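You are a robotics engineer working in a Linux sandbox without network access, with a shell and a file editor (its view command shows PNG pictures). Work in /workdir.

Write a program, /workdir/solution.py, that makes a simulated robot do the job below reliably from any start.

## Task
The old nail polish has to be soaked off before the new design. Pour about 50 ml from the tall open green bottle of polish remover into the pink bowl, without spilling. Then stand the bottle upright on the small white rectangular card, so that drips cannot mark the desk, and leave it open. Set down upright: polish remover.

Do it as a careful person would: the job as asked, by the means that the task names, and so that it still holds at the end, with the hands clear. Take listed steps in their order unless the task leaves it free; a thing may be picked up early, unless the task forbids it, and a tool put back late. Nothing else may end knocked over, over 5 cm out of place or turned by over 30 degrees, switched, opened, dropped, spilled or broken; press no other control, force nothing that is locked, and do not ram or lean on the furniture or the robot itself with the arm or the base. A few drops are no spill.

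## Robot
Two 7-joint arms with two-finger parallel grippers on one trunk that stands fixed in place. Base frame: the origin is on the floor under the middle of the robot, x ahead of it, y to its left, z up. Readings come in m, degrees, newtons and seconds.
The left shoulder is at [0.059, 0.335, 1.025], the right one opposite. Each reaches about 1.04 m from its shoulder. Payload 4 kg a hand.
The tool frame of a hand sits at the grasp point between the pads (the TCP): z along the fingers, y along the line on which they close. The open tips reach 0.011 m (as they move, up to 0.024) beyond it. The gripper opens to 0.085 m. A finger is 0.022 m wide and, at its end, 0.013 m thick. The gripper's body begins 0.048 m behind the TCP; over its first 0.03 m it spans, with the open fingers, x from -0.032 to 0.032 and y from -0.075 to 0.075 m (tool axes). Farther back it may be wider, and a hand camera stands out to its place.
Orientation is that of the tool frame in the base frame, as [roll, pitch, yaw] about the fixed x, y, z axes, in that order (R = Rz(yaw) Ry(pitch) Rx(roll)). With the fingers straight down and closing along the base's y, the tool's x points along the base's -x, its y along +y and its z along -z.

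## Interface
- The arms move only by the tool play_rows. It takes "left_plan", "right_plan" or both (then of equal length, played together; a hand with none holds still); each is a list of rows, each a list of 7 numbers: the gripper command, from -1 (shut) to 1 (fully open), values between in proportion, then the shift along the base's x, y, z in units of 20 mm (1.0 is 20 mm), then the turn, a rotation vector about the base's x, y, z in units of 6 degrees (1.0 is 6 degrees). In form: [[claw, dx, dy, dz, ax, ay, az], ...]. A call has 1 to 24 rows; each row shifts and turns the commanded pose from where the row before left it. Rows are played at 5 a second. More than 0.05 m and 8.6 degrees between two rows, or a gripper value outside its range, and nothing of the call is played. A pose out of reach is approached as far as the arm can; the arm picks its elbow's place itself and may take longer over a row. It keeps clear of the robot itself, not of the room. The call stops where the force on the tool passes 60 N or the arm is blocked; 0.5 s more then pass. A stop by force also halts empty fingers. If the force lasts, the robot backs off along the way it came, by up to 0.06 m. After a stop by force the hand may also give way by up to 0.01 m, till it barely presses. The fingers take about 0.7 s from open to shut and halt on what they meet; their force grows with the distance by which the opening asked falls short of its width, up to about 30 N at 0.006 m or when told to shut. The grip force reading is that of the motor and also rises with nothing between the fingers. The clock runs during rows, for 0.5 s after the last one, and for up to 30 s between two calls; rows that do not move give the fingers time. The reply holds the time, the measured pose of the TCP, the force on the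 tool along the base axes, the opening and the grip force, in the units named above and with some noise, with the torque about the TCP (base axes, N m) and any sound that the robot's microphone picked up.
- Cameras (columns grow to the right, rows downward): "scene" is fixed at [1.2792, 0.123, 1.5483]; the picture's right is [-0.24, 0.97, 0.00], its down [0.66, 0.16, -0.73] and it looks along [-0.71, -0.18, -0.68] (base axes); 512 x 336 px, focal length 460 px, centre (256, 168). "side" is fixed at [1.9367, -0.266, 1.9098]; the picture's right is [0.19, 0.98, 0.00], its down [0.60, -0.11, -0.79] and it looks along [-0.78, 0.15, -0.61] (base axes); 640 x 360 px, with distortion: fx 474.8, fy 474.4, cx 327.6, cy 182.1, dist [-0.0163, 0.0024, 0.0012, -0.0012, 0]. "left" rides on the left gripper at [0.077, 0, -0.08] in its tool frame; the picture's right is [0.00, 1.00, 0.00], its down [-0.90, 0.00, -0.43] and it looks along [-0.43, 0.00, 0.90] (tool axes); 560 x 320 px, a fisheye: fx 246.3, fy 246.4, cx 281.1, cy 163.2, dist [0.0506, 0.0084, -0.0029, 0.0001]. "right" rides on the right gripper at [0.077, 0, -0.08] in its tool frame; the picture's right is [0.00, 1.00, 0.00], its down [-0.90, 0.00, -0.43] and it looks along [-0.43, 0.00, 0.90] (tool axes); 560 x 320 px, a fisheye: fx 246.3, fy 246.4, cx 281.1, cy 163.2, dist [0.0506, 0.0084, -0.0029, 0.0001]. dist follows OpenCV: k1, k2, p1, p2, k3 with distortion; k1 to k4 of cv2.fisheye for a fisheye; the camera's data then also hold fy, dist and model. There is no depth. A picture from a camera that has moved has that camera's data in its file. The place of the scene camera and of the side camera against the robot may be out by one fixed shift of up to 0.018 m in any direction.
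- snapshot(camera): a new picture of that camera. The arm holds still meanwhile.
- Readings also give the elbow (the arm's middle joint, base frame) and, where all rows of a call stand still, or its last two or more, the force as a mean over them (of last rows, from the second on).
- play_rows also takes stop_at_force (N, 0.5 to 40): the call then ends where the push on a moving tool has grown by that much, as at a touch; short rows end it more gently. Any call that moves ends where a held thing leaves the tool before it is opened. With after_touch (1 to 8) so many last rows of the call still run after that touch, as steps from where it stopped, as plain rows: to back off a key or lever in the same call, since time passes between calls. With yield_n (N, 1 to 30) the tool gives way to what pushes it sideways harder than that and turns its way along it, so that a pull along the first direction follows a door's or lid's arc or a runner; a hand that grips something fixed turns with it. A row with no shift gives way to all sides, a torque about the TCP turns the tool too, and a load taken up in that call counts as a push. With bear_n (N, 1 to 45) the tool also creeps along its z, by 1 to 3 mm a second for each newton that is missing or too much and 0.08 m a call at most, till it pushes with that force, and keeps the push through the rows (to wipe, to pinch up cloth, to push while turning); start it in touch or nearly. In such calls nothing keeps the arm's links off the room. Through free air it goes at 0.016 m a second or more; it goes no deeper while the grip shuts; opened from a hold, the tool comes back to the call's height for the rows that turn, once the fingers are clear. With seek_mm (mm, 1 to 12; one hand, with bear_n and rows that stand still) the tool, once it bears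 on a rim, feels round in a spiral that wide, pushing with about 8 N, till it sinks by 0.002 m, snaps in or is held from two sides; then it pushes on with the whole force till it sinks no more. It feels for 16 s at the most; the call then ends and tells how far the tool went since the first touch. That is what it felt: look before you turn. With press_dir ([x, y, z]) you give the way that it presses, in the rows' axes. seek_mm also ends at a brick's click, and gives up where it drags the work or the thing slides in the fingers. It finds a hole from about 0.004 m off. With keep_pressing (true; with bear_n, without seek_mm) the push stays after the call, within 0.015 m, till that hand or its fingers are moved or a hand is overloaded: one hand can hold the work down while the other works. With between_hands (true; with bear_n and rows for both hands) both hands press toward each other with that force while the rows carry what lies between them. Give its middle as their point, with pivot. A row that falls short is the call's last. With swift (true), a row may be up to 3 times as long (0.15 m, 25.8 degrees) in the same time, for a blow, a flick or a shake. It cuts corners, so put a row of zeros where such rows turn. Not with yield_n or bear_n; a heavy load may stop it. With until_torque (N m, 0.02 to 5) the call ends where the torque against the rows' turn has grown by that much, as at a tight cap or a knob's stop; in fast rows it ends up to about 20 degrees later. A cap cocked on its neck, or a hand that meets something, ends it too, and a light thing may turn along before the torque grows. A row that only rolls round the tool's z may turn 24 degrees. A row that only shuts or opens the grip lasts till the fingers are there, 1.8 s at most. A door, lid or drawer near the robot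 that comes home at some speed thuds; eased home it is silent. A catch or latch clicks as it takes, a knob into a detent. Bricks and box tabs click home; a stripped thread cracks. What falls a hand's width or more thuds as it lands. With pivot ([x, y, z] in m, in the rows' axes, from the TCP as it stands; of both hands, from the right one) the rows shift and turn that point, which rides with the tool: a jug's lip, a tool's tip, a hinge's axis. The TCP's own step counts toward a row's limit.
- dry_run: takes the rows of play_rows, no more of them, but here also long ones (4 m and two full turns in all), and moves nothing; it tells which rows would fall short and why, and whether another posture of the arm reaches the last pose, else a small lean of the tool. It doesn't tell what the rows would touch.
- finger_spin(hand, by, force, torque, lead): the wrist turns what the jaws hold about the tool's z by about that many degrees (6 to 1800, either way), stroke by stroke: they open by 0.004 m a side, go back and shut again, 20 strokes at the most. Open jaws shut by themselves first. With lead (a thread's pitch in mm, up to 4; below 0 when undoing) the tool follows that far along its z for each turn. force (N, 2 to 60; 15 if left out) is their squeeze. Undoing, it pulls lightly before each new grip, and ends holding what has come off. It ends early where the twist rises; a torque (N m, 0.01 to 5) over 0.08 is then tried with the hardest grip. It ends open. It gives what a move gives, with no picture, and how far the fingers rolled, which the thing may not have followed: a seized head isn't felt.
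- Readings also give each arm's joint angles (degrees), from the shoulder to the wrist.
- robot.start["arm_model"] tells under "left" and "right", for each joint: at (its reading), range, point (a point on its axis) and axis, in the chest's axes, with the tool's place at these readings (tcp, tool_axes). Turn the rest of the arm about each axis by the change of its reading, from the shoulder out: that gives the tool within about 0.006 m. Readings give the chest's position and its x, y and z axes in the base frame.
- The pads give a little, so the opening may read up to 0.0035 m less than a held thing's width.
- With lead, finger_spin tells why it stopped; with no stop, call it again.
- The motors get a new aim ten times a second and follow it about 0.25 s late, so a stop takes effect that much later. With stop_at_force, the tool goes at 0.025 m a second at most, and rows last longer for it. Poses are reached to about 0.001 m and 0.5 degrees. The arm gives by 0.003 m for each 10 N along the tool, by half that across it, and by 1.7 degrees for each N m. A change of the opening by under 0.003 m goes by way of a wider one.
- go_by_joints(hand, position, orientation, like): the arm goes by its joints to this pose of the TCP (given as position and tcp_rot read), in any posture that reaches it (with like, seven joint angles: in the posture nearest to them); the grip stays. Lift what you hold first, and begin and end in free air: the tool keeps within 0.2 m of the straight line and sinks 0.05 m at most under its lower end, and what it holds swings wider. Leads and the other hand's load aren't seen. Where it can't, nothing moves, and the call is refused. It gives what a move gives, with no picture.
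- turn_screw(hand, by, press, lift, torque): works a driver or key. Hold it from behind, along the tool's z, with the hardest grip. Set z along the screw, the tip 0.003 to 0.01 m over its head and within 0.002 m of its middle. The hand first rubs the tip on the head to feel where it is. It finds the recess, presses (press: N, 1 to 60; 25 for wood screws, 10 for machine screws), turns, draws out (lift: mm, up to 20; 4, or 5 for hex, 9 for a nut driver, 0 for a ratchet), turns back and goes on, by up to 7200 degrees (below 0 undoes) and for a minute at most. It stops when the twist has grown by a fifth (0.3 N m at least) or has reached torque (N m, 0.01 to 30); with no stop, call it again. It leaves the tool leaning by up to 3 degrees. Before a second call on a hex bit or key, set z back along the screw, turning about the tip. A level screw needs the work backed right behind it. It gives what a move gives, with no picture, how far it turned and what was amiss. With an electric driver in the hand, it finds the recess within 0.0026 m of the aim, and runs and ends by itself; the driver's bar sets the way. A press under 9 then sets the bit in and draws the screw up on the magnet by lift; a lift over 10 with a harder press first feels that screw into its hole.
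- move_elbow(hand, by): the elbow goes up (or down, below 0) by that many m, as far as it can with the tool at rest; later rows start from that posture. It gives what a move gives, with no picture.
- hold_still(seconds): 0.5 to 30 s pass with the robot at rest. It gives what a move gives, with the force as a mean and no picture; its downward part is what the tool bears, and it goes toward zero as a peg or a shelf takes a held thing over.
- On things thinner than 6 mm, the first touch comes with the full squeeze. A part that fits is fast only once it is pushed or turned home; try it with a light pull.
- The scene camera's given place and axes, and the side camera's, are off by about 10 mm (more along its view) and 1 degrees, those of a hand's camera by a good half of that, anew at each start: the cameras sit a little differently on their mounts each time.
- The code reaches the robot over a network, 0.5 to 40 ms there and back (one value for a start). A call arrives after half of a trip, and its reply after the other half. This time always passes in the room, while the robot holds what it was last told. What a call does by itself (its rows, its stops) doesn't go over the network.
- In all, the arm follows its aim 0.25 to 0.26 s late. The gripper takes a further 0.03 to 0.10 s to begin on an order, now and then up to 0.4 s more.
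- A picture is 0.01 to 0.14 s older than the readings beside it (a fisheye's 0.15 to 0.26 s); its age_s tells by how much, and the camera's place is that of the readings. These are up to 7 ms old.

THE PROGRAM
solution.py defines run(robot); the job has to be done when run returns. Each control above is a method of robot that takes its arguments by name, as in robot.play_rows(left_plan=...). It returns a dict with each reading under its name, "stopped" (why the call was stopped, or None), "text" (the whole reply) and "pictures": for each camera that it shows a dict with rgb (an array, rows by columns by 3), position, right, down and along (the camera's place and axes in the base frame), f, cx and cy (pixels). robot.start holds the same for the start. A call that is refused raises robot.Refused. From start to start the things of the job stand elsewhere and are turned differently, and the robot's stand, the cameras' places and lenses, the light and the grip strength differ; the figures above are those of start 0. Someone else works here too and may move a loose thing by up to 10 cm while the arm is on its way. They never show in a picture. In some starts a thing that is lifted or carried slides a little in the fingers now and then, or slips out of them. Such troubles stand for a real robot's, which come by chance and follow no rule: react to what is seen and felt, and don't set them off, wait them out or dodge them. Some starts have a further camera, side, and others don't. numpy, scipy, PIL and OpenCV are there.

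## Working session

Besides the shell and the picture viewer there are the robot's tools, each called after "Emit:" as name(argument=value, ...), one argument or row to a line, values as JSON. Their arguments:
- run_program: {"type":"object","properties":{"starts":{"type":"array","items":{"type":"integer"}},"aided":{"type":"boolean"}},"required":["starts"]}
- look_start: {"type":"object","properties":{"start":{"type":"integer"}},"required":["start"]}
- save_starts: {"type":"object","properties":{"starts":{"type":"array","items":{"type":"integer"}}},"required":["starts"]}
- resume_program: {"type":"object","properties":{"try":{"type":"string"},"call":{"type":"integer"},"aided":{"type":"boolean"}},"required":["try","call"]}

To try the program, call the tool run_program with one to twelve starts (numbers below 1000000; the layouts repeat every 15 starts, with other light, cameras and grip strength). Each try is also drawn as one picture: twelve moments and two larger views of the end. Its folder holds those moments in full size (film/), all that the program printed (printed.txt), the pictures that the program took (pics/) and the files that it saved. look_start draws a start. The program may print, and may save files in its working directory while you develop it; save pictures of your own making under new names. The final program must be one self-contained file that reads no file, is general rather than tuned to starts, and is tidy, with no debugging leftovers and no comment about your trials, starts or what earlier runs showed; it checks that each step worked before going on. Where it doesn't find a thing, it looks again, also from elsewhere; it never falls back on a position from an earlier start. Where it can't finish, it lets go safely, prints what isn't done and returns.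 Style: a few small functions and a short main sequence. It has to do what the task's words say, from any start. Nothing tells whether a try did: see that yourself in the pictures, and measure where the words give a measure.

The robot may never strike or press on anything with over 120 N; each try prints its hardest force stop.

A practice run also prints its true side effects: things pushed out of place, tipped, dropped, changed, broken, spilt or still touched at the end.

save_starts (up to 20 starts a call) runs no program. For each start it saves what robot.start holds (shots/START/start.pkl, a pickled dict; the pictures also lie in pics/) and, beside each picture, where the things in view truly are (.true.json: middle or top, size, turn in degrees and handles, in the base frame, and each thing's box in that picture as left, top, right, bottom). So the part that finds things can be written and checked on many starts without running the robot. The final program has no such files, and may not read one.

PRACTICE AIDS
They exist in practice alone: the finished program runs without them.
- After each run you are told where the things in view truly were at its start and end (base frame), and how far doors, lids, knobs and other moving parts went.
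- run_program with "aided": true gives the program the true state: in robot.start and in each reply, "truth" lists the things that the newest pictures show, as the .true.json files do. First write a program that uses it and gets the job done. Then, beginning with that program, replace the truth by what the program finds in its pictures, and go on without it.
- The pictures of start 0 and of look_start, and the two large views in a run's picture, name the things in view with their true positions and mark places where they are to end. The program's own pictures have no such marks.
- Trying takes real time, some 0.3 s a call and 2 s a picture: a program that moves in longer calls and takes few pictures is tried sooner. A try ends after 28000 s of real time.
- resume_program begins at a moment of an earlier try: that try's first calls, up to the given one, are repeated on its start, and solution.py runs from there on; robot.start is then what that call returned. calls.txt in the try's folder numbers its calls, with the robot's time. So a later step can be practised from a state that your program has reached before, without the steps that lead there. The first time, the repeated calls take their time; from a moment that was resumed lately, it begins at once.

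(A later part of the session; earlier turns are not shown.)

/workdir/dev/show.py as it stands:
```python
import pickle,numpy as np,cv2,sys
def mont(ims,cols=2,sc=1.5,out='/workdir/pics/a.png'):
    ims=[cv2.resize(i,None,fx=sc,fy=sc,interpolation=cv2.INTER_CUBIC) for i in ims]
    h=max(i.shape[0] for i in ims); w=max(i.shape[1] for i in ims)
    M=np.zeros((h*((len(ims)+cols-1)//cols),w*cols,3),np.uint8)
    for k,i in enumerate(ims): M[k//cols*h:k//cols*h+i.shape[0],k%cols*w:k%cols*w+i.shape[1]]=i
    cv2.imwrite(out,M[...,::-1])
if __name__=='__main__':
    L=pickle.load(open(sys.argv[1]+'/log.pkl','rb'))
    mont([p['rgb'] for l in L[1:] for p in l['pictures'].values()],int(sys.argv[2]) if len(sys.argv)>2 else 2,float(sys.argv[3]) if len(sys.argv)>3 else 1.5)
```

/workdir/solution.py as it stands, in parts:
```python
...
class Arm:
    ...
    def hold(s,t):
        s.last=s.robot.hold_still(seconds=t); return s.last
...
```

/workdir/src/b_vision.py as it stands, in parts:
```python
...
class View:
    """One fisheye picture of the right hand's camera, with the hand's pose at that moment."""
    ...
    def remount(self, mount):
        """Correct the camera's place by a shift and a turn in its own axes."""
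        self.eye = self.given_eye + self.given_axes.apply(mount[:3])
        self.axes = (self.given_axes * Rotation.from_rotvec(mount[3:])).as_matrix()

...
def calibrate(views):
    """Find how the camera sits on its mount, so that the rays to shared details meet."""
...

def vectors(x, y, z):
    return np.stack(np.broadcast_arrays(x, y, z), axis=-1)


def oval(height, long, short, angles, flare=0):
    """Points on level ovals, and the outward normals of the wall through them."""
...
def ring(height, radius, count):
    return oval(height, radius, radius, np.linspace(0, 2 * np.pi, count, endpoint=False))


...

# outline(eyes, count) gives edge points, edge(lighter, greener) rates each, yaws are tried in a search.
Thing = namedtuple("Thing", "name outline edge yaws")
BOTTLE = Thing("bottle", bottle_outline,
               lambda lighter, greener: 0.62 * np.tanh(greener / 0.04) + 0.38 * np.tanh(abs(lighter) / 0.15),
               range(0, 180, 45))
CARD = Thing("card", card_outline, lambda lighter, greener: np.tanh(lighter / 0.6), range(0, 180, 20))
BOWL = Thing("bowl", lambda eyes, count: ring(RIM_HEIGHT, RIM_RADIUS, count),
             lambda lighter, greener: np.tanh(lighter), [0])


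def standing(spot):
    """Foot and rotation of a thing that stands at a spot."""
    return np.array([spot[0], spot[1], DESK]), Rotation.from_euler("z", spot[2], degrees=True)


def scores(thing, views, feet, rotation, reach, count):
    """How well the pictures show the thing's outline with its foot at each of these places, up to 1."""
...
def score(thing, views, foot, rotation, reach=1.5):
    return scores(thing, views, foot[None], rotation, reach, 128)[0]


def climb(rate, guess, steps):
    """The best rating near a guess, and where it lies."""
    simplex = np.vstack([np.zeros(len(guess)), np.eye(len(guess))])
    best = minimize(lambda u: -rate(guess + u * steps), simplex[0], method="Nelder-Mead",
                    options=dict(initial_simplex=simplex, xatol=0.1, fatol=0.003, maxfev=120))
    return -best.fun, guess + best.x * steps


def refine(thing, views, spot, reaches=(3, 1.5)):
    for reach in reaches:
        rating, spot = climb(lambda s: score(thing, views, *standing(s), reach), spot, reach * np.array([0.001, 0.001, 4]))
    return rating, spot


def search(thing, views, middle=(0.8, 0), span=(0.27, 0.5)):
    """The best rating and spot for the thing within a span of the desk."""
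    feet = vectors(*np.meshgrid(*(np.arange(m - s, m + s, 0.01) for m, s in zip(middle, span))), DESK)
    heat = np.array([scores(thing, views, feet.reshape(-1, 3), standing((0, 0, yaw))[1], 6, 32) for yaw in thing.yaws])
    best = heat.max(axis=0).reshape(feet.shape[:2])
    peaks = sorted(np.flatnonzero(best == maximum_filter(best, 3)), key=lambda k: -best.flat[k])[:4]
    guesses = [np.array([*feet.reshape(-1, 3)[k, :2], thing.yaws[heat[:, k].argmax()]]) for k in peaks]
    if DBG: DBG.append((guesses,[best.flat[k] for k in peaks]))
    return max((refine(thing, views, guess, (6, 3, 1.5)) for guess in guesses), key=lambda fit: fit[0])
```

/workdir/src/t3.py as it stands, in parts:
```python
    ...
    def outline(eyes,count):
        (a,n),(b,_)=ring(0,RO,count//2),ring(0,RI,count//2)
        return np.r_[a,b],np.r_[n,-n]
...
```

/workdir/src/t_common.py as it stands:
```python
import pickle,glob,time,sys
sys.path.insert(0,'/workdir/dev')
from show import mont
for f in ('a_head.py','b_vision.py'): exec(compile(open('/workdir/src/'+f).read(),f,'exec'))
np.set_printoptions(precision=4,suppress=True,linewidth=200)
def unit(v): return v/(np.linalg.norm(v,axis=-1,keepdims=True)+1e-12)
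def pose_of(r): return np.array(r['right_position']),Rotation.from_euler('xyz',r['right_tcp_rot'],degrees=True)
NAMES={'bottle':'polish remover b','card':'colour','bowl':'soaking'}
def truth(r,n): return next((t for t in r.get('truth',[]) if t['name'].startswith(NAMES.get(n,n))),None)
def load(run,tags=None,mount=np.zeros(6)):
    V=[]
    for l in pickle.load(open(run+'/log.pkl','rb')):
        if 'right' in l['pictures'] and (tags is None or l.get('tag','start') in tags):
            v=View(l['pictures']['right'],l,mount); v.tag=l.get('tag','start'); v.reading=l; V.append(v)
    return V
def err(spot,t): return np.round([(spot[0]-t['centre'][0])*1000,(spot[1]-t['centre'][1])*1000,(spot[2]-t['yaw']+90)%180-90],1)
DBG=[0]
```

View /workdir/pics/a.png

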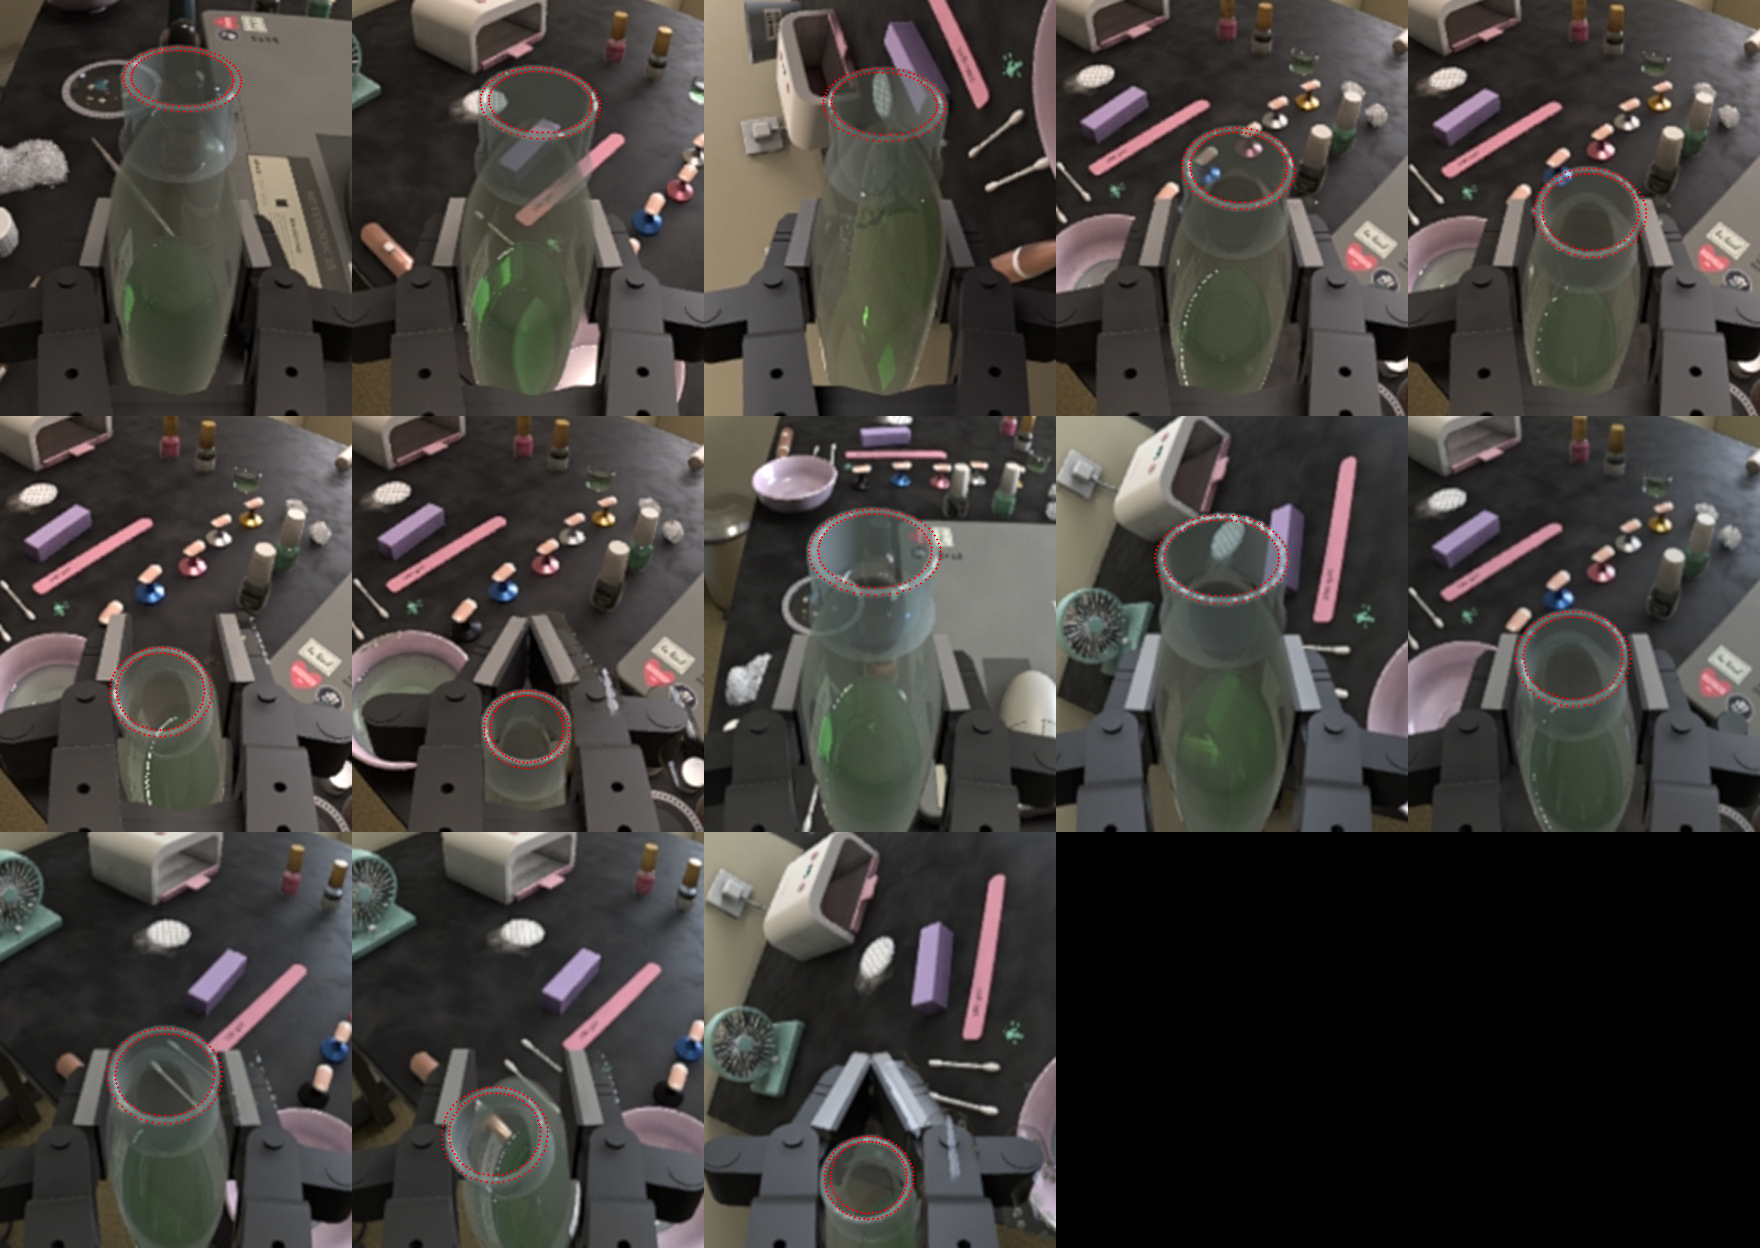

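```bash
cd /workdir/src; cat > a_head.py <<'E'
"""Pour 50 ml of polish remover into the pink bowl, then stand the bottle on the white card.

The right hand does the job. Things are found by fitting their outlines to the pictures of its
camera; the amount poured is read from the size of the pool and checked by weight.
Lengths are in m, angles in degrees, and a spot on the desk is (x, y, yaw).
"""
import itertools
from collections import namedtuple

import cv2
import numpy as np
from scipy.ndimage import maximum_filter
from scipy.optimize import least_squares, minimize
from scipy.spatial.transform import Rotation

WANTED_ML = 50
NEWTONS_PER_ML = 0.0088

DESK = 0.75
UP = np.array([0.0, 0.0, 1.0])
SHOULDER = np.array([0.059, -0.335, 1.025])
PITCH = 20            # the fingers point this far down, which keeps the wrist off the desk
GRIP_HEIGHT = 0.096   # above the small things on the desk, below the bottle's shoulder
CARRY_HEIGHT = 0.125  # of the bottle's foot above the desk

# The bottle's oval sections: height, half width, half thickness.
BOTTLE_SHAPE = np.array([[2, 34, 19], [8, 36, 20], [30, 36, 20], [60, 35.4, 19.7], [100, 32.7, 18.6],
                         [118, 30.3, 17.6], [128, 29.5, 17], [138, 22.5, 13.5], [147, 11.4, 11.4],
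                         [165, 10.7, 10.7]]) / 1000
BOTTLE_HEIGHT = BOTTLE_SHAPE[-1, 0]
CARD_HALF = np.array([0.0425, 0.0275])
RIM_HEIGHT, RIM_RADIUS = 0.044, 0.061
# The inside of the bowl: ml held, and the height and radius of the pool's surface.
POOL_ML = [0, 4, 7, 16, 33, 52, 71, 104, 114]
POOL_SHAPE = np.array([[5.5, 7.2, 8.2, 10.8, 14.5, 17.6, 20, 24.1, 25.6],
                       [24.5, 29.5, 31.4, 35.8, 42.7, 46.8, 49, 51.4, 52]]) / 1000


class Trouble(Exception):
    """A step that cannot be finished."""


# ---------------------------------------------------------------- geometry

def unit(vector):
    return vector / (np.linalg.norm(vector, axis=-1, keepdims=True) + 1e-12)


def vectors(x, y, z):
    return np.stack(np.broadcast_arrays(x, y, z), axis=-1)


def turn(axes, angles):
    return Rotation.from_euler(axes, angles, degrees=True)


def tool(heading, pitch=PITCH, roll=0):
    """The hand's rotation, with the camera on top and the jaws level while roll is 0."""
    return turn("ZYX", [heading, pitch, roll]) * Rotation.from_matrix([[0, 0, 1], [0, -1, 0], [1, 0, 0]])


def level(rotation):
    """Axes that ride with the hand and point ahead, left and up while it is in its gripping attitude."""
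    return rotation * tool(0).inv()


def pose_of(reading, side="right"):
    return np.array(reading[side + "_position"]), turn("xyz", reading[side + "_tcp_rot"])


def beside(spot, heading, back, height):
    """The point that lies back from a spot against a heading, at a height above the desk."""
    return np.array([spot[0], spot[1], DESK]) + turn("z", heading).apply([-back, 0, height])


def apart(a, b):
    return np.hypot(a[0] - b[0], a[1] - b[1])


def askew(heading, yaw):
    """The turn from a heading to the nearer end of an axis."""
    return (yaw - heading + 90) % 180 - 90


def radial(point):
    return np.degrees(np.arctan2(point[1] - SHOULDER[1], point[0] - SHOULDER[0]))


def reachable(tcp, heading):
    stretch = np.linalg.norm(tcp - tool(heading).apply([0, 0, 0.31]) - SHOULDER)
    return 0.27 < stretch < 0.712 and abs(heading - radial(tcp)) < 74


def best_heading(spot, yaw):
    """Of the headings in which the hand can work at a spot, the one most nearly along an axis."""
    usable = [h for h in range(-90, 120) if all(reachable(beside(spot, h, back, height), h)
                                                for back, height in ((0, GRIP_HEIGHT), (0.07, 0.22)))]
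    if not usable:
        raise Trouble("the place is out of reach")
    return min(usable, key=lambda h: abs(askew(h, yaw)) - 0.05 * h)
E
python - <<'E'
s=open('b_vision.py').read()
s=s.replace('''def vectors(x, y, z):
    return np.stack(np.broadcast_arrays(x, y, z), axis=-1)


''','')
s=s.replace('''# outline(eyes, count) gives''','''def lip_outline(eyes, count):
    """Both edges of the bright ring that the bottle's lip makes."""
    (outer, normals), (inner, _) = ring(0, 0.0116, count // 2), ring(0, 0.01, count // 2)
    return np.r_[outer, inner], np.r_[normals, -normals]


def pool(ml):
    height, radius = (np.interp(ml, POOL_ML, row) for row in POOL_SHAPE)
    return Thing("pool", lambda eyes, count: ring(height, radius, count),
                 lambda lighter, greener: np.tanh(greener / 0.15), [0])


# outline(eyes, count) gives''')
s=s.replace('''             lambda lighter, greener: np.tanh(lighter), [0])
''','''             lambda lighter, greener: np.tanh(lighter / 0.7), [0])
LIP = Thing("lip", lip_outline, lambda lighter, greener: np.tanh(lighter / 0.15), [0])
SURE = 0.42  # the score from which a fit counts
''')
s=s.replace('''Rotation.from_euler("z", spot[2], degrees=True)''','''turn("z", spot[2])''')
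s=s.replace("    if DBG: DBG.append((guesses,[best.flat[k] for k in peaks]))\n","")
s+='''

def find_lip(view):
    """The score and the place of the held bottle's mouth, from the TCP in the hand's level axes."""
    axes = level(view.tool)
    grid = vectors(*np.meshgrid(np.arange(-0.03, 0.02, 0.0007), np.arange(-0.005, 0.0051, 0.0007),
                                np.arange(0, 0.085, 0.003))).reshape(-1, 3)
    heat = scores(LIP, [view], view.tcp + axes.apply(grid), axes, 2, 48)
    return max((climb(lambda p: score(LIP, [view], view.tcp + axes.apply(p), axes), guess, 0.0007)
                for guess in grid[np.argsort(-heat)[:4]]), key=lambda fit: fit[0])


def read_pool(view, bowl):
    """The ml in the bowl, by the size of the pool against that of the rim; None if no pool shows."""
    foot, rotation = standing(bowl)
    _, foot = climb(lambda p: score(BOWL, [view], p, rotation, 2), foot, 0.002)
    rating, ml = max((score(pool(ml), [view], foot, rotation, 2), ml) for ml in np.arange(3, 114, 0.5))
    return ml if rating > 0.25 else None
'''
open('b_vision.py','w').write(s)
E
cat > c_hand.py <<'E'


# ---------------------------------------------------------------- moving

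class Hand:
    """One arm: smooth moves, its fingers, its camera and its force sensor."""

    def __init__(self, robot, side):
        self.robot, self.side, self.reading = robot, side, robot.start
        self.claw = 1.0
        self.mount = np.zeros(6)

    def read(self, name):
        return self.reading[f"{self.side}_{name}"]

    def pose(self):
        return pose_of(self.reading, self.side)

    def play(self, steps, **options):
        """Play steps of (shift in m, turn in degrees); False if something stopped them."""
        rows = [[self.claw, *map(float, np.r_[step[:3] / 0.02, step[3:] / 6])] for step in steps]
        for first in range(0, len(rows), 24):
            self.reading = self.robot.play_rows(**{self.side + "_plan": rows[first:first + 24]}, **options)
            if self.reading["stopped"]:
                return False
        return True

    def move(self, tcp, rotation=None, speed=0.12, turn_rate=25):
        """Go straight to a pose, easing in and out; False if something stopped the move."""
        start, turned = self.pose()
        way = np.r_[tcp - start, np.zeros(3) if rotation is None else (rotation * turned.inv()).as_rotvec(degrees=True)]
        seconds = max(np.linalg.norm(way[:3]) / speed, np.linalg.norm(way[3:]) / turn_rate)
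        shares = np.diff(1 - np.cos(np.linspace(0, np.pi, int(7.5 * seconds) + 3))) / 2
        return self.play(np.outer([*shares, 0, 0], way))

    def go(self, tcp, rotation=None, **pace):
        """A move that has to arrive."""
        for _ in range(2):
            if not self.move(tcp, rotation, **pace):
                raise Trouble(self.reading["stopped"])
            if np.linalg.norm(self.pose()[0] - tcp) < 0.006:
                return
        raise Trouble("the arm fell short of its aim")

    def travel(self, tcp, rotation):
        """A long move above the things on the desk, ending with the elbow well up."""
        self.go(tcp, rotation, speed=0.2 if self.claw > 0 else 0.15, turn_rate=30)
        if self.read("elbow")[2] < 1.0:
            self.reading = self.robot.move_elbow(hand=self.side, by=0.2)

    def swing(self, tcp, rotation, like):
        self.reading = self.robot.go_by_joints(hand=self.side, position=list(tcp), like=like,
                                               orientation=rotation.as_euler("xyz", degrees=True).tolist())

    def feel_down(self, depth, step):
        """Go down by at most depth; True if the hand or its load met something."""
        count = max(1, int(depth / step))
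        return not self.play(np.tile([0, 0, -depth / count, 0, 0, 0], (count, 1)), stop_at_force=3)

    def fingers(self, claw):
        self.claw = claw
        self.play(np.zeros((7, 6)))

    def weigh(self, seconds, times=1):
        loads = []
        for _ in range(times):
            self.reading = self.robot.hold_still(seconds=seconds)
            loads.append(-self.read("mean force")[2])
        return np.mean(loads)

    def look(self):
        return View(self.robot.snapshot(camera=self.side)["pictures"][self.side], self.reading, self.mount)
E
cat > d_task.py <<'E'


# ---------------------------------------------------------------- the job

# The bottle in the fingers: its mouth and foot from the TCP in the hand's level axes, and its lean ahead.
Hold = namedtuple("Hold", "mouth foot lean")


class Job:
    """The steps of the job, and what is known so far of the things on the desk."""

    def __init__(self, robot):
        self.robot, self.hand = robot, Hand(robot, "right")
        self.spots = {}
        self.lip_error = np.zeros(3)
        self.hold = None
        self.full_weight = None
        self.poured = 0

    # ---- finding things

    def go_to_lookout(self):
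        self.hand.swing((0.6, -0.28, 1.06), tool(0, 30), like=[15, 12, 7, 133, -12, -25, 5])

    def survey(self):
        """Clear the left arm away, calibrate the hand's camera and find the three things."""
        hand = self.hand
        views = [View(self.robot.start["pictures"]["right"], self.robot.start, hand.mount)]
        Hand(self.robot, "left").move(np.array([0.42, 0.58, 1.08]), speed=0.2)
        hand.move(np.array([*hand.pose()[0][:2], 1.12]))
        self.go_to_lookout()
        views.append(hand.look())
        for tcp, rotation in (((0.66, -0.5, 1.04), tool(40, 40)), ((0.66, 0, 1.04), tool(-30, 35)),
                              ((0.55, 0.1, 1.02), tool(30, 25, 30))):
            hand.move(np.array(tcp), rotation, speed=0.2, turn_rate=35)
            views.append(hand.look())
        self.go_to_lookout()
        hand.mount = calibrate(views)
        for thing in (BOTTLE, CARD, BOWL):
            rating, self.spots[thing] = search(thing, views[1:])
            if rating < SURE:
                self.find_again(thing)

    def viewpoints(self, spot):
        """Poses from which a spot shows, past the bottle if that is held, from left to right."""
        poses = []
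        for bearing in radial(spot) + np.arange(-70, 71, 10):
            aside, height = (35 * np.sign(radial(spot) - bearing - 1), self.carry_height()) if self.hold else (0, 0.25)
            tcp = beside(spot, bearing, 0.19 if self.hold else 0.12, height)
            if reachable(tcp, bearing + aside):
                poses.append((tcp, tool(bearing + aside)))
        return poses

    def find_again(self, thing):
        """Look from several sides round where the thing was, then round other parts of the desk."""
        for middle in (self.spots[thing][:2], (0.8, -0.28), (0.72, 0), (0.7, 0.28)):
            poses, views = self.viewpoints(middle), []
            for k in sorted({0, len(poses) // 2, len(poses) - 1} if poses else ()):
                self.hand.travel(*poses[k])
                views.append(self.hand.look())
            rating, spot = search(thing, views, middle, (0.18, 0.18)) if views else (0, None)
            if rating > SURE:
                self.spots[thing] = spot
                return
        raise Trouble(f"the {thing.name} is not to be seen")

    def in_place(self, thing, view):
        """Whether a new picture shows the thing where it was last seen."""
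        rating, spot = refine(thing, [view], self.spots[thing])
        return rating > SURE and apart(spot, self.spots[thing]) < 0.007

    # ---- holding the bottle

    def check_hold(self, view=None):
        """See how the bottle sits in the fingers; it slides down and tips about its lower body."""
        gap = self.hand.read("finger_gap")
        if gap < 0.01:
            self.hold = None
            raise Trouble("the bottle has left the fingers")
        rating, mouth = find_lip(view or self.hand.look())
        if rating > SURE:
            mouth = (mouth + self.lip_error) * [1, 0, 1]
            lean = np.degrees(mouth[0] / 0.12) if gap > 0.027 else 0
            self.hold = Hold(mouth, mouth - turn("y", lean).apply(BOTTLE_HEIGHT * UP), lean)

    def held_by_body(self, spare=0):
        """Whether the pads are still below the bottle's shoulder, with so much to spare."""
        return self.hand.read("finger_gap") > 0.03 and self.hold.mouth[2] > 0.035 + spare

    def carry_height(self):
        return CARRY_HEIGHT - self.hold.foot[2]

    def upright_over(self, spot, heading, height):
        """The hand's pose that has the bottle upright, with its foot at a height over a spot."""
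        rotation = tool(heading, PITCH - self.hold.lean)
        return beside(spot, 0, 0, height) - level(rotation).apply(self.hold.foot), rotation

    def close_on_bottle(self, heading, height):
        """Come down behind the bottle, go in and shut the fingers; False if it wasn't there."""
        hand, spot = self.hand, self.spots[BOTTLE]
        hand.travel(beside(spot, heading, 0.07, 0.22), tool(heading))
        if not self.in_place(BOTTLE, hand.look()):
            return False
        hand.go(beside(spot, heading, 0.07, height), tool(heading))
        if self.in_place(BOTTLE, hand.look()):
            hand.go(beside(spot, heading, 0.001, height), tool(heading), speed=0.07)
            hand.fingers(-1)
            if hand.read("finger_gap") > 0.03:
                return True
        self.let_go()
        return False

    def let_go(self):
        """Open the fingers, back away from the bottle and rise above it."""
        self.hold = None
        self.hand.fingers(1)
        tcp, rotation = self.hand.pose()
        back = -0.025 * unit(rotation.apply(UP) * [1, 1, 0])
        self.hand.move(tcp + back, speed=0.06)
        self.hand.move(np.array([*(tcp + back)[:2], max(tcp[2], DESK + 0.23)]))

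    def turn_on_the_spot(self):
        """Take the bottle by its edges and turn it on the desk till the hand can reach its flat sides."""
        spot = self.spots[BOTTLE]
        heading = best_heading(spot, spot[2] + 90)
        if self.close_on_bottle(heading, GRIP_HEIGHT + 0.01):
            wanted = best_heading(spot, spot[2] + 90 - np.copysign(45, heading - radial(spot) + 10))
            self.hand.go(self.hand.pose()[0], tool(wanted), turn_rate=15)
            self.let_go()

    def lift(self):
        """Raise the gripped bottle; if it slips, stand it down again and return False."""
        hand = self.hand
        tcp, rotation = hand.pose()
        mouth = np.array([0, 0, DESK + BOTTLE_HEIGHT - tcp[2]])
        rating, seen = find_lip(hand.look())
        self.lip_error = mouth - seen if rating > SURE and np.linalg.norm(mouth - seen) < 0.012 else np.zeros(3)
        self.hold = Hold(mouth, mouth - BOTTLE_HEIGHT * UP, 0)
        for height in (0.03, CARRY_HEIGHT):
            steady = hand.move(tcp + height * UP, speed=0.08) and hand.read("finger_gap") > 0.03
            if steady:
                self.check_hold()
            if not (steady and self.held_by_body(spare=0.02)):
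                if hand.read("finger_gap") > 0.01:
                    hand.feel_down(hand.pose()[0][2] - tcp[2] + 0.004, 0.003)
                self.let_go()
                return False
        return True

    def pick_up(self):
        """Lift the bottle by its flat sides, where it cannot twist in the fingers."""
        for _ in range(8):
            spot = self.spots[BOTTLE]
            heading = best_heading(spot, spot[2])
            if abs(askew(heading, spot[2])) > 10:
                self.turn_on_the_spot()
            elif self.close_on_bottle(heading, GRIP_HEIGHT) and self.lift():
                return
            self.find_again(BOTTLE)
        raise Trouble("the bottle could not be picked up")

    def set_down(self, spot):
        """Stand the bottle on a spot, along its yaw as far as the arm allows, and let go."""
        hand, heading = self.hand, best_heading(spot, spot[2])
        hand.travel(*self.upright_over(spot, heading, CARRY_HEIGHT))
        for height, step in ((0.02, 0.005), (-0.012, 0.002)):
            self.check_hold()
            tcp, rotation = self.upright_over(spot, heading, height)
            hand.go(np.array([*tcp[:2], hand.pose()[0][2]]), rotation)
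            if hand.feel_down(hand.pose()[0][2] - tcp[2], step):
                break
        self.check_hold()
        if hand.pose()[0][2] + self.hold.foot[2] > DESK + 0.015:
            raise Trouble("something is in the way under the bottle")
        self.spots[BOTTLE] = np.array([spot[0], spot[1], heading])
        self.let_go()

    # ---- pouring

    def pouring_pose(self, roll):
        """The hand's pose that has the bottle rolled over, with its neck above the bowl's middle."""
        bowl = self.spots[BOWL]
        rotation = tool(radial(bowl) - 3, PITCH, roll)
        neck, foot = level(rotation).apply([self.hold.mouth - 0.012 * UP, self.hold.foot])
        return np.array([bowl[0] - neck[0], bowl[1] - neck[1], DESK + CARRY_HEIGHT - foot[2]]), rotation

    def aim_at_bowl(self):
        """Tip the bottle over the bowl, short of pouring; False if it has slid too far to pour."""
        for _ in range(4):
            self.hand.travel(*self.pouring_pose(0))
            for roll in (50, 78):
                self.hand.go(*self.pouring_pose(roll))
                view = self.hand.look()
                self.check_hold(view)
                if not (self.held_by_body() and self.in_place(BOWL, view)):
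                    break
            else:
                return True
            self.hand.go(*self.pouring_pose(0))
            if not self.held_by_body():
                return False
            self.find_again(BOWL)
        raise Trouble("the bowl does not stay in place")

    def trickle(self):
        """Roll on by small steps while the flow is slow, till the pool holds enough or something shifts."""
        hand, roll, flow = self.hand, 84.0, 0
        for _ in range(70):
            hand.go(*self.pouring_pose(roll), turn_rate=6)
            lost = self.full_weight - hand.weigh(1.5)
            view = hand.look()
            self.check_hold(view)
            if not (self.held_by_body() and self.in_place(BOWL, view)):
                return
            seen = read_pool(view, self.spots[BOWL])
            if seen is not None:
                flow, self.poured = max(seen - self.poured, 0), seen
            if self.poured + flow / 2 >= WANTED_ML - 1 or lost > 2 * WANTED_ML * NEWTONS_PER_ML or roll > 110:
                return
            if flow < 2.5:
                roll += 1 if self.poured < 25 else 0.5

    def measure(self):
        """Stop the flow, and take the amount poured from the settled pool and the weight lost."""
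        self.hand.go(*self.pouring_pose(78))
        by_weight = (self.full_weight - self.hand.weigh(30, 2)) / NEWTONS_PER_ML
        by_sight = read_pool(self.hand.look(), self.spots[BOWL])
        self.poured = by_weight if by_sight is None else (2 * by_sight + by_weight) / 3

    def pour(self):
        for _ in range(5):
            if not self.hold:
                self.pick_up()
            if not self.aim_at_bowl():
                self.set_down(self.spots[BOTTLE])
                self.find_again(BOTTLE)
                continue
            self.full_weight = self.full_weight or self.hand.weigh(30, 2)
            self.trickle()
            self.measure()
            self.hand.go(*self.pouring_pose(0))
            if self.poured > 0.87 * WANTED_ML:
                return
        raise Trouble("not enough has come out")

    # ---- finishing

    def stand_on_card(self):
        for _ in range(4):
            if not self.hold:
                self.pick_up()
            self.check_hold()
            tcp = self.hand.pose()[0]
            self.hand.travel(*min(self.viewpoints(self.spots[CARD]), key=lambda pose: apart(pose[0], tcp)))
            view = self.hand.look()
            self.check_hold(view)
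            if not self.in_place(CARD, view):
                self.find_again(CARD)
            self.set_down(self.spots[CARD])
            self.find_again(BOTTLE)
            if not self.in_place(CARD, self.hand.look()):
                self.find_again(CARD)
            if apart(self.spots[BOTTLE], self.spots[CARD]) < 0.012:
                return
        raise Trouble("the bottle does not stand on the middle of the card")

    def give_up(self):
        """Stand a bottle that is still held back where it came from, and take the hand away."""
        if self.hold and self.hand.read("finger_gap") > 0.01:
            tcp, rotation = self.hand.pose()
            heading = level(rotation).as_euler("ZYX", degrees=True)[0]
            self.hand.move(np.array([*tcp[:2], DESK + self.carry_height()]), tool(radial(tcp)))
            self.set_down(self.spots[BOTTLE])
        else:
            self.let_go()


def run(robot):
    job = Job(robot)
    try:
        job.survey()
        job.pour()
        job.stand_on_card()
        print(f"Poured {job.poured:.0f} ml; the open bottle stands on the card.")
    except (Trouble, robot.Refused) as trouble:
        print(f"Not done: {trouble}. Poured {job.poured:.0f} of {WANTED_ML} ml; the bottle is not on the card.")
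        try:
            job.give_up()
        except (Trouble, robot.Refused) as trouble:
            print(f"The bottle could not be put back: {trouble}.")
E
cat > z_dbg.py <<'E'


# ======== development wrapper
import pickle, time, sys
_LOG=[]; _T={}; _OUT=[]
_N={'bottle':'polish remover b','card':'colour','bowl':'soaking'}
def _say(*a):
    _OUT.append(' '.join(str(x) for x in a))
def _note(r):
    for k,n in _N.items():
        t=next((t for t in r.get('truth',[]) if t['name'].startswith(n)),None)
        if t:
            if k in _T and k!='bottle' and apart(t['centre'],_T[k]['centre'])>.004: _say('!! MOVED',k,_T[k]['centre'],t['centre'])
            _T[k]=t
def _err(k,spot):
    t=_T.get(k)
    return t and [round(float(x),1) for x in ((spot[0]-t['centre'][0])*1000,(spot[1]-t['centre'][1])*1000,askew(t['yaw'],spot[2]))]
def _look(self):
    r={**self.reading,**self.robot.snapshot(camera='right')}; r['tag']=sys._getframe(1).f_code.co_name; r['mount']=self.mount; _LOG.append(r); _note(r)
    _say('look',len(_LOG)-1,r['tag'],r['time'],np.round(self.read('position'),3),np.round(self.read('joint angles')).astype(int),'elbow',round(self.read('elbow')[2],2),'gap',self.read('finger_gap'))
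    return View(r['pictures']['right'],self.reading,self.mount)
Hand.look=_look
def _wrap(name,show):
    f=globals()[name]
    def g(*a,**k):
        t=time.process_time(); o=f(*a,**k); show(o,*a); return o
    globals()[name]=g
_wrap('search',lambda o,th,*a:_say('   search',th.name,round(o[0],2),o[1].round(3),'err',_err(th.name,o[1])))
_wrap('refine',lambda o,th,V,*a:len(a)==1 and _say('   refine',th.name,round(o[0],2),'shift',round(apart(o[1],a[0])*1000,1),'err',_err(th.name,o[1])))
_wrap('read_pool',lambda o,*a:_say('   pool',o,'tilt',_T.get('bottle',{}).get('tilt')))
_wrap('calibrate',lambda o,*a:_say('   mount',(o[:3]*1000).round(1),np.degrees(o[3:]).round(2)))
def _lip(o,v):
    b=_T.get('bottle'); _say('   lip',round(o[0],2),(o[1]*1000).round(1),'true centre',b and (level(v.tool).inv().apply(b['centre']-v.tcp)*1000).round(1),b and b['tilt'])
_wrap('find_lip',_lip)
_play=Hand.play
def _p(self,*a,**k):
    ok=_play(self,*a,**k)
    if not ok: _say('   STOP',self.reading['stopped'][:90],self.read('position'),self.read('finger_gap'))
    if self.side=='right' and self.read('elbow')[2]<.88: _say('   LOW ELBOW',self.read('elbow'))
    return ok
Hand.play=_p
_weigh=Hand.weigh
def _w(self,s,n=1):
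    w=_weigh(self,s,n)
    if s>10: _say('   weight',round(w,3))
    return w
Hand.weigh=_w
_run=run
def run(robot):
    _LOG.append(robot.start); _note(robot.start)
    try: _run(robot)
    finally:
        pickle.dump(_LOG,open('log.pkl','wb')); open('trace.txt','w').write('\n'.join(_OUT)+'\n')
E
cat > build.sh <<'E'
#!/bin/bash
cd /workdir/src
if [ "$1" = final ]; then cat a_head.py b_vision.py c_hand.py d_task.py > ../solution.py; else cat a_head.py b_vision.py c_hand.py d_task.py z_dbg.py > ../solution.py; fi
python -c "import ast;ast.parse(open('/workdir/solution.py').read())"; wc -l ../solution.py
E
chmod +x build.sh; ./build.sh
python - <<'E'
import re
s=open('t_common.py').read()
s=s.replace("('a_head.py','b_vision.py')","('a_head.py','b_vision.py','c_hand.py','d_task.py')")
s=re.sub(r"def unit.*\n","",s); s=re.sub(r"def pose_of.*\n","",s); open('t_common.py','w').write(s)
E
cat > t4.py <<'E'
from t_common import *
import json
for s in range(15):
    th={}
    for f in glob.glob(f'../shots/{s}/pics/*.true.json'):
        for t in json.load(open(f))['things']: th[t['name']]=t
    sp={k:np.array([*th[n]['centre'][:2],th[n]['yaw']]) for k,n in (('b','polish remover bottle'),('c','colour test card'),('w','soaking bowl'))}
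    b=sp['b']; h=best_heading(b,b[2]); out=[s,'grasp',h,round(askew(h,b[2]))]
    if abs(askew(h,b[2]))>10:
        h=best_heading(b,b[2]+90); w=best_heading(b,b[2]+90-np.copysign(45,h-radial(b)+10)); y=b[2]+w-h; h2=best_heading(b,y); out+=['turn',h,w,'then',h2,round(askew(h2,y))]
    c=sp['c']; h=best_heading(c,c[2]); out+=['card',h,round(askew(h,c[2]))]
    J=Job.__new__(Job); J.hold=None; out+=['views',len(J.viewpoints(b)),len(J.viewpoints(c))]; J.hold=Hold(np.array([0,0,.06]),np.array([0,0,-.105]),0); out+=[len(J.viewpoints(c)),len(J.viewpoints(sp['w']))]
    print(*out)
for s in (0,4):
    V=load(f'../runs/009_start{s}'); m=calibrate(V[:5]); r,bowl=search(BOWL,V[1:5]); w0=[v for v in V if v.tag=='s0_a'][0].reading['w']
    for v in V:
        v.remount(m)
        if v.tag[-2:] in('_f','_p','_a'): t=time.time(); print(v.tag,read_pool(v,bowl),round((w0-v.reading['w'])/.0088) if 'w' in v.reading else '',round(refine(BOWL,[v],bowl)[0],2),end=' | ' if v.tag[-1]!='a' else '\n')
E
python t4.py
```

```text
724 ../solution.py
0 grasp 85 1 card -65 -18 views 13 13 15 15
1 grasp 86 0 card -10 0 views 13 13 15 15
2 grasp -66 -12 turn 12 -33 then 57 0 card 49 40 views 10 11 15 15
3 grasp 80 6 card -68 -14 views 13 13 15 15
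4 grasp 84 2 card -59 -11 views 13 13 15 15
5 grasp 79 7 card 63 27 views 13 13 15 13
6 grasp 64 30 turn 4 -41 then 49 0 card -38 0 views 13 13 13 15
7 grasp 84 2 card -30 0 views 13 11 15 15
8 grasp 33 0 card -67 -19 views 11 10 7 15
9 grasp 86 0 card -61 -9 views 13 13 15 15
10 grasp 60 26 turn -4 -49 then 41 0 card 13 0 views 13 10 6 15
11 grasp 9 0 card -26 8 views 13 8 6 15
12 grasp -45 0 card 11 0 views 13 10 6 15
13 grasp 80 6 card 60 7 views 13 13 15 15
14 grasp 85 1 card -46 0 views 13 13 15 15
s0_a None 0 0.75
s1_f None  0.75 | s1_p None  0.75 | s1_a None 4 0.75
s2_f 3.0  0.76 | s2_p 16.0  0.76 | s2_a 15.5 16 0.75
s3_f 15.0  0.76 | s3_p 33.0  0.76 | s3_a 32.0 31 0.75
s4_f 33.5  0.75 | s4_p 33.0  0.75 | s4_a 32.5 33 0.75
s5_f 49.0  0.74 | s5_p 57.5  0.74 | s5_a 49.0 52 0.75
s6_f 50.0  0.75 | s6_p 50.5  0.75 | s6_a 48.0 51 0.75
s7_f 51.5  0.75 | s7_p 51.5  0.75 | s7_a 50.0 51 0.75
s8_f 76.0  0.72 | s8_p 70.5  0.72 | s8_a 68.5 72 0.74
s9_f 111.0  0.63 | s9_p 110.0  0.63 | s9_a 101.0 127 0.74
s0_a None 0 0.73
s1_f None  0.68 | s1_p None  0.68 | s1_a None -2 0.73
s2_f None  0.7 | s2_p None  0.7 | s2_a None 2 0.73
s3_f None  0.69 | s3_p 5.0  0.69 | s3_a 5.0 4 0.73
s4_f 7.0  0.7 | s4_p 7.0  0.7 | s4_a 6.5 8 0.73
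s5_f 7.0  0.69 | s5_p 7.0  0.69 | s5_a 6.5 7 0.73
s6_f 7.0  0.72 | s6_p 7.0  0.72 | s6_a 6.5 6 0.73
s7_f 7.0  0.73 | s7_p 7.0  0.73 | s7_a 7.0 7 0.73
s8_f None  0.69 | s8_p 52.0  0.69 | s8_a 59.5 69 0.73
s9_f 100.5  0.6 | s9_p 101.0  0.6 | s9_a 99.5 125 0.73
```

Emit:
run_program(
  starts=[15,17,21,26],
  aided=true,
)

```text
start 15: the program crashed; ended at 38 s after 11 calls; force stops 0; side effects: none; picture: runs/011_start15/film.png
truly, at the start (base frame, m): polish remover bottle middle [0.714, -0.136, 0.832], turned -94.0 degrees; soaking bowl middle [0.64, 0.3, 0.773], turned -90.0 degrees; colour test card middle [0.832, -0.325, 0.75], turned -83.0 degrees; cotton wad middle [0.618, 0.0, 0.757]; base coat brush cap middle [0.745, 0.133, 0.794], turned -174.0 degrees; red polish brush cap middle [0.737, 0.057, 0.796], turned -165.0 degrees; remover cap middle [0.61, -0.06, 0.759], turned -90.0 degrees; top coat brush cap middle [0.678, -0.207, 0.79], turned 170.0 degrees; clear palette dish middle [0.682, 0.089, 0.756], turned 161.0 degrees; coral polish brush cap middle [0.735, -0.002, 0.791], turned 180.0 degrees; mobile phone middle [0.645, -0.225, 0.756], turned -172.0 degrees; top coat bottle middle [0.678, -0.207, 0.78], turned 170.0 degrees
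truly, at the end (base frame, m): polish remover bottle middle [0.714, -0.136, 0.832], turned -94.0 degrees; soaking bowl middle [0.64, 0.3, 0.773], turned -90.0 degrees; colour test card middle [0.832, -0.325, 0.75], turned -83.0 degrees; top coat brush cap middle [0.678, -0.207, 0.79], turned 170.0 degrees; top coat bottle middle [0.678, -0.207, 0.78], turned 170.0 degrees; mobile phone middle [0.645, -0.225, 0.756], turned -172.0 degrees; red glitter pot lid middle [0.729, -0.188, 0.763], turned -90.0 degrees; cotton ball middle [0.754, -0.18, 0.764]; dotting tool middle [0.652, -0.092, 0.753], turned 65.0 degrees; used cotton swab middle [0.674, -0.104, 0.753], turned 75.0 degrees; white polish brush cap middle [0.738, -0.06, 0.792], turned 180.0 degrees; remover cap middle [0.61, -0.06, 0.759], turned -90.0 degrees; electric nail file middle [0.605, 0.471, 0.76], turned -90.0 degrees; cotton ball bag middle [0.86, -0.223, 0.778]; white polish bottle middle [0.738, -0.06, 0.775], turned 180.0 degrees; coral polish brush cap middle [0.735, -0.002, 0.791], turned 180.0 degrees
truly, parts that move: sanding bit turns from 0 (shut) to 360 (open) degrees: 0 at the start, 0 to 0 on the way, 0 at the end; fan rotor turns from 0 (shut) to 360 (open) degrees: -0 at the start, -0 to -0 on the way, -0 at the end; fan switch slides from 0 (shut) to 14 (open) mm: 0 at the start, 0 to 0 on the way, 0 at the end
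Traceback (most recent call last):
  File "solution.py", line 722, in run
    try: _run(robot)
         ~~~~^^^^^^^
  File "solution.py", line 662, in run
    job.survey()
    ~~~~~~~~~~^^
  File "solution.py", line 421, in survey
    rating, self.spots[thing] = search(thing, views[1:])
            ~~~~~~~~~~^^^^^^^
TypeError: unhashable type: 'list'

start 17: the program crashed; ended at 37 s after 11 calls; force stops 0; side effects: none; picture: runs/011_start17/film.png
truly, at the start (base frame, m): polish remover bottle middle [0.681, -0.326, 0.832], turned 102.0 degrees; soaking bowl middle [0.68, 0.28, 0.773], turned 163.0 degrees; colour test card middle [0.929, -0.301, 0.75], turned -91.0 degrees; cotton wad middle [0.668, 0.0, 0.757]; remover cap middle [0.66, -0.06, 0.759], turned -90.0 degrees; clear palette dish middle [0.732, 0.089, 0.756], turned 161.0 degrees; red polish brush cap middle [0.787, 0.057, 0.796], turned -165.0 degrees; base coat brush cap middle [0.795, 0.133, 0.794], turned -174.0 degrees; coral polish brush cap middle [0.785, -0.002, 0.791], turned 180.0 degrees; dotting tool middle [0.702, -0.092, 0.753], turned 65.0 degrees
truly, at the end (base frame, m): polish remover bottle middle [0.681, -0.326, 0.832], turned 102.0 degrees; soaking bowl middle [0.68, 0.28, 0.773], turned 163.0 degrees; colour test card middle [0.929, -0.301, 0.75], turned -91.0 degrees; top coat brush cap middle [0.728, -0.206, 0.79], turned 170.0 degrees; top coat bottle middle [0.728, -0.206, 0.78], turned 170.0 degrees; mobile phone middle [0.695, -0.225, 0.756], turned -172.0 degrees; red glitter pot lid middle [0.779, -0.188, 0.763], turned -90.0 degrees; dotting tool middle [0.702, -0.092, 0.753], turned 65.0 degrees; cotton ball middle [0.804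, -0.18, 0.764]; used cotton swab middle [0.724, -0.103, 0.753], turned 75.0 degrees; remover cap middle [0.66, -0.06, 0.759], turned -90.0 degrees; white polish brush cap middle [0.789, -0.06, 0.792], turned 180.0 degrees; electric file switch middle [0.655, 0.495, 0.772], slid to 0.0 (shut 0.0, open 0.009); electric nail file middle [0.655, 0.471, 0.76], turned -90.0 degrees; white polish bottle middle [0.789, -0.06, 0.775], turned 180.0 degrees; cotton wad middle [0.668, 0.0, 0.757]
truly, parts that move: dial turns from 0 (shut) to 355 (open) degrees: 0 at the start, 0 to 0 on the way, 0 at the end; electric file switch slides from 0 (shut) to 9 (open) mm: 0 at the start, 0 to 0 on the way, 0 at the end; sanding bit turns from 0 (shut) to 360 (open) degrees: 0 at the start, 0 to 0 on the way, 0 at the end
Traceback (most recent call last):
  File "solution.py", line 722, in run
    try: _run(robot)
         ~~~~^^^^^^^
  File "solution.py", line 662, in run
    job.survey()
    ~~~~~~~~~~^^
  File "solution.py", line 421, in survey
    rating, self.spots[thing] = search(thing, views[1:])
            ~~~~~~~~~~^^^^^^^
TypeError: unhashable type: 'list'

start 21: the program crashed; ended at 37 s after 11 calls; force stops 0; side effects: none; picture: runs/011_start21/film.png
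truly, at the start (base frame, m): polish remover bottle middle [0.869, -0.262, 0.832], turned 94.0 degrees; soaking bowl middle [0.629, 0.322, 0.773], turned 109.0 degrees; colour test card middle [0.766, -0.274, 0.75], turned -38.0 degrees; top coat brush cap middle [0.678, -0.157, 0.79], turned 170.0 degrees; mobile phone middle [0.645, -0.175, 0.756], turned -172.0 degrees; top coat bottle middle [0.678, -0.157, 0.78], turned 170.0 degrees; dotting tool middle [0.652, -0.042, 0.753], turned 65.0 degrees; remover cap middle [0.61, -0.01, 0.759], turned -90.0 degrees; red glitter pot lid middle [0.729, -0.138, 0.763], turned -90.0 degrees; used cotton swab middle [0.674, -0.054, 0.753], turned 75.0 degrees; cotton ball middle [0.754, -0.13, 0.764]; cotton wad middle [0.618, 0.05, 0.757]; white polish brush cap middle [0.739, -0.01, 0.792], turned 180.0 degrees; base coat brush cap middle [0.745, 0.183, 0.794], turned -174.0 degrees; clear palette dish middle [0.682, 0.139, 0.756], turned 161.0 degrees; red polish brush cap middle [0.737, 0.107, 0.796], turned -165.0 degrees
truly, at the end (base frame, m): polish remover bottle middle [0.869, -0.262, 0.832], turned 94.0 degrees; soaking bowl middle [0.629, 0.322, 0.773], turned 109.0 degrees; colour test card middle [0.766, -0.274, 0.75], turned -38.0 degrees; top coat brush cap middle [0.678, -0.157, 0.79], turned 170.0 degrees; top coat bottle middle [0.678, -0.157, 0.78], turned 170.0 degrees; mobile phone middle [0.645, -0.175, 0.756], turned -172.0 degrees; red glitter pot lid middle [0.729, -0.138, 0.763], turned -90.0 degrees; cotton ball middle [0.754, -0.13, 0.764]; electric nail file middle [0.605, 0.521, 0.76], turned -90.0 degrees; dotting tool middle [0.652, -0.042, 0.753], turned 65.0 degrees; used cotton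 swab middle [0.674, -0.054, 0.753], turned 75.0 degrees; sanding bit middle [0.605, 0.444, 0.76], turned to 0.0 degrees (shut 0.0, open 360.0); white polish brush cap middle [0.739, -0.01, 0.792], turned 180.0 degrees; cotton ball bag middle [0.86, -0.173, 0.778]; remover cap middle [0.61, -0.01, 0.759], turned -90.0 degrees; clean cotton swab middle [0.66, 0.488, 0.753], turned -98.0 degrees
truly, parts that move: sanding bit turns from 0 (shut) to 360 (open) degrees: 0 at the start, 0 to 0 on the way, 0 at the end; fan rotor turns from 0 (shut) to 360 (open) degrees: -0 at the start, -0 to -0 on the way, -0 at the end
Traceback (most recent call last):
  File "solution.py", line 722, in run
    try: _run(robot)
         ~~~~^^^^^^^
  File "solution.py", line 662, in run
    job.survey()
    ~~~~~~~~~~^^
  File "solution.py", line 421, in survey
    rating, self.spots[thing] = search(thing, views[1:])
            ~~~~~~~~~~^^^^^^^
TypeError: unhashable type: 'list'

start 26: the program crashed; ended at 37 s after 11 calls; force stops 0; side effects: none; picture: runs/011_start26/film.png
truly, at the start (base frame, m): polish remover bottle middle [0.782, -0.348, 0.832], turned 9.0 degrees; soaking bowl middle [0.656, 0.188, 0.773], turned -92.0 degrees; colour test card middle [0.617, -0.362, 0.75], turned -18.0 degrees; top coat brush cap middle [0.678, -0.257, 0.79], turned 170.0 degrees; mobile phone middle [0.645, -0.275, 0.756], turned -172.0 degrees; top coat bottle middle [0.678, -0.257, 0.78], turned 170.0 degrees; red glitter pot lid middle [0.729, -0.238, 0.763], turned -90.0 degrees; cotton wad middle [0.618, -0.05, 0.757]; base coat brush cap middle [0.745, 0.083, 0.794], turned -174.0 degrees; clear palette dish middle [0.682, 0.039, 0.756],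 turned 161.0 degrees; cotton ball middle [0.754, -0.23, 0.764]; red polish brush cap middle [0.737, 0.007, 0.796], turned -165.0 degrees; remover cap middle [0.61, -0.11, 0.759], turned -90.0 degrees; dotting tool middle [0.652, -0.142, 0.753], turned 65.0 degrees; used cotton swab middle [0.674, -0.154, 0.753], turned 75.0 degrees; coral polish brush cap middle [0.735, -0.052, 0.791], turned 180.0 degrees
truly, at the end (base frame, m): polish remover bottle middle [0.782, -0.348, 0.832], turned 9.0 degrees; soaking bowl middle [0.656, 0.188, 0.773], turned -92.0 degrees; colour test card middle [0.617, -0.362, 0.75], turned -18.0 degrees; top coat brush cap middle [0.678, -0.257, 0.79], turned 170.0 degrees; top coat bottle middle [0.678, -0.257, 0.78], turned 170.0 degrees; mobile phone middle [0.645, -0.275, 0.756], turned -172.0 degrees; red glitter pot lid middle [0.729, -0.238, 0.763], turned -90.0 degrees; toothpick middle [0.63, -0.159, 0.751], turned 62.0 degrees; white polish brush cap middle [0.738, -0.11, 0.792], turned 180.0 degrees; dotting tool middle [0.652, -0.142, 0.753], turned 65.0 degrees; cotton ball middle [0.754, -0.23, 0.764]; used cotton swab middle [0.674, -0.154, 0.753], turned 75.0 degrees; remover cap middle [0.61, -0.11, 0.759], turned -90.0 degrees; white polish bottle middle [0.738, -0.11, 0.775], turned 180.0 degrees; coral polish brush cap middle [0.735, -0.052, 0.791], turned 180.0 degrees; cotton wad middle [0.618, -0.05, 0.757]
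truly, parts that move: fan rotor turns from 0 (shut) to 360 (open) degrees: -0 at the start, -0 to -0 on the way, -0 at the end; fan switch slides from 0 (shut) to 14 (open) mm: 0 at the start, 0 to 0 on the way, 0 at the end; sanding bit turns from 0 (shut) to 360 (open) degrees: 0 at the start, 0 to 0 on the way, 0 at the end
Traceback (most recent call last):
  File "solution.py", line 722, in run
    try: _run(robot)
         ~~~~^^^^^^^
  File "solution.py", line 662, in run
    job.survey()
    ~~~~~~~~~~^^
  File "solution.py", line 421, in survey
    rating, self.spots[thing] = search(thing, views[1:])
            ~~~~~~~~~~^^^^^^^
TypeError: unhashable type: 'list'
```

```bash
cd /workdir/src; sed -i 's/, \[0\])/, (0,))/' b_vision.py; grep -n "(0,))" b_vision.py; ./build.sh
```

```text
136:                 lambda lighter, greener: np.tanh(greener / 0.15), (0,))
146:             lambda lighter, greener: np.tanh(lighter / 0.7), (0,))
147:LIP = Thing("lip", lip_outline, lambda lighter, greener: np.tanh(lighter / 0.15), (0,))
724 ../solution.py
```

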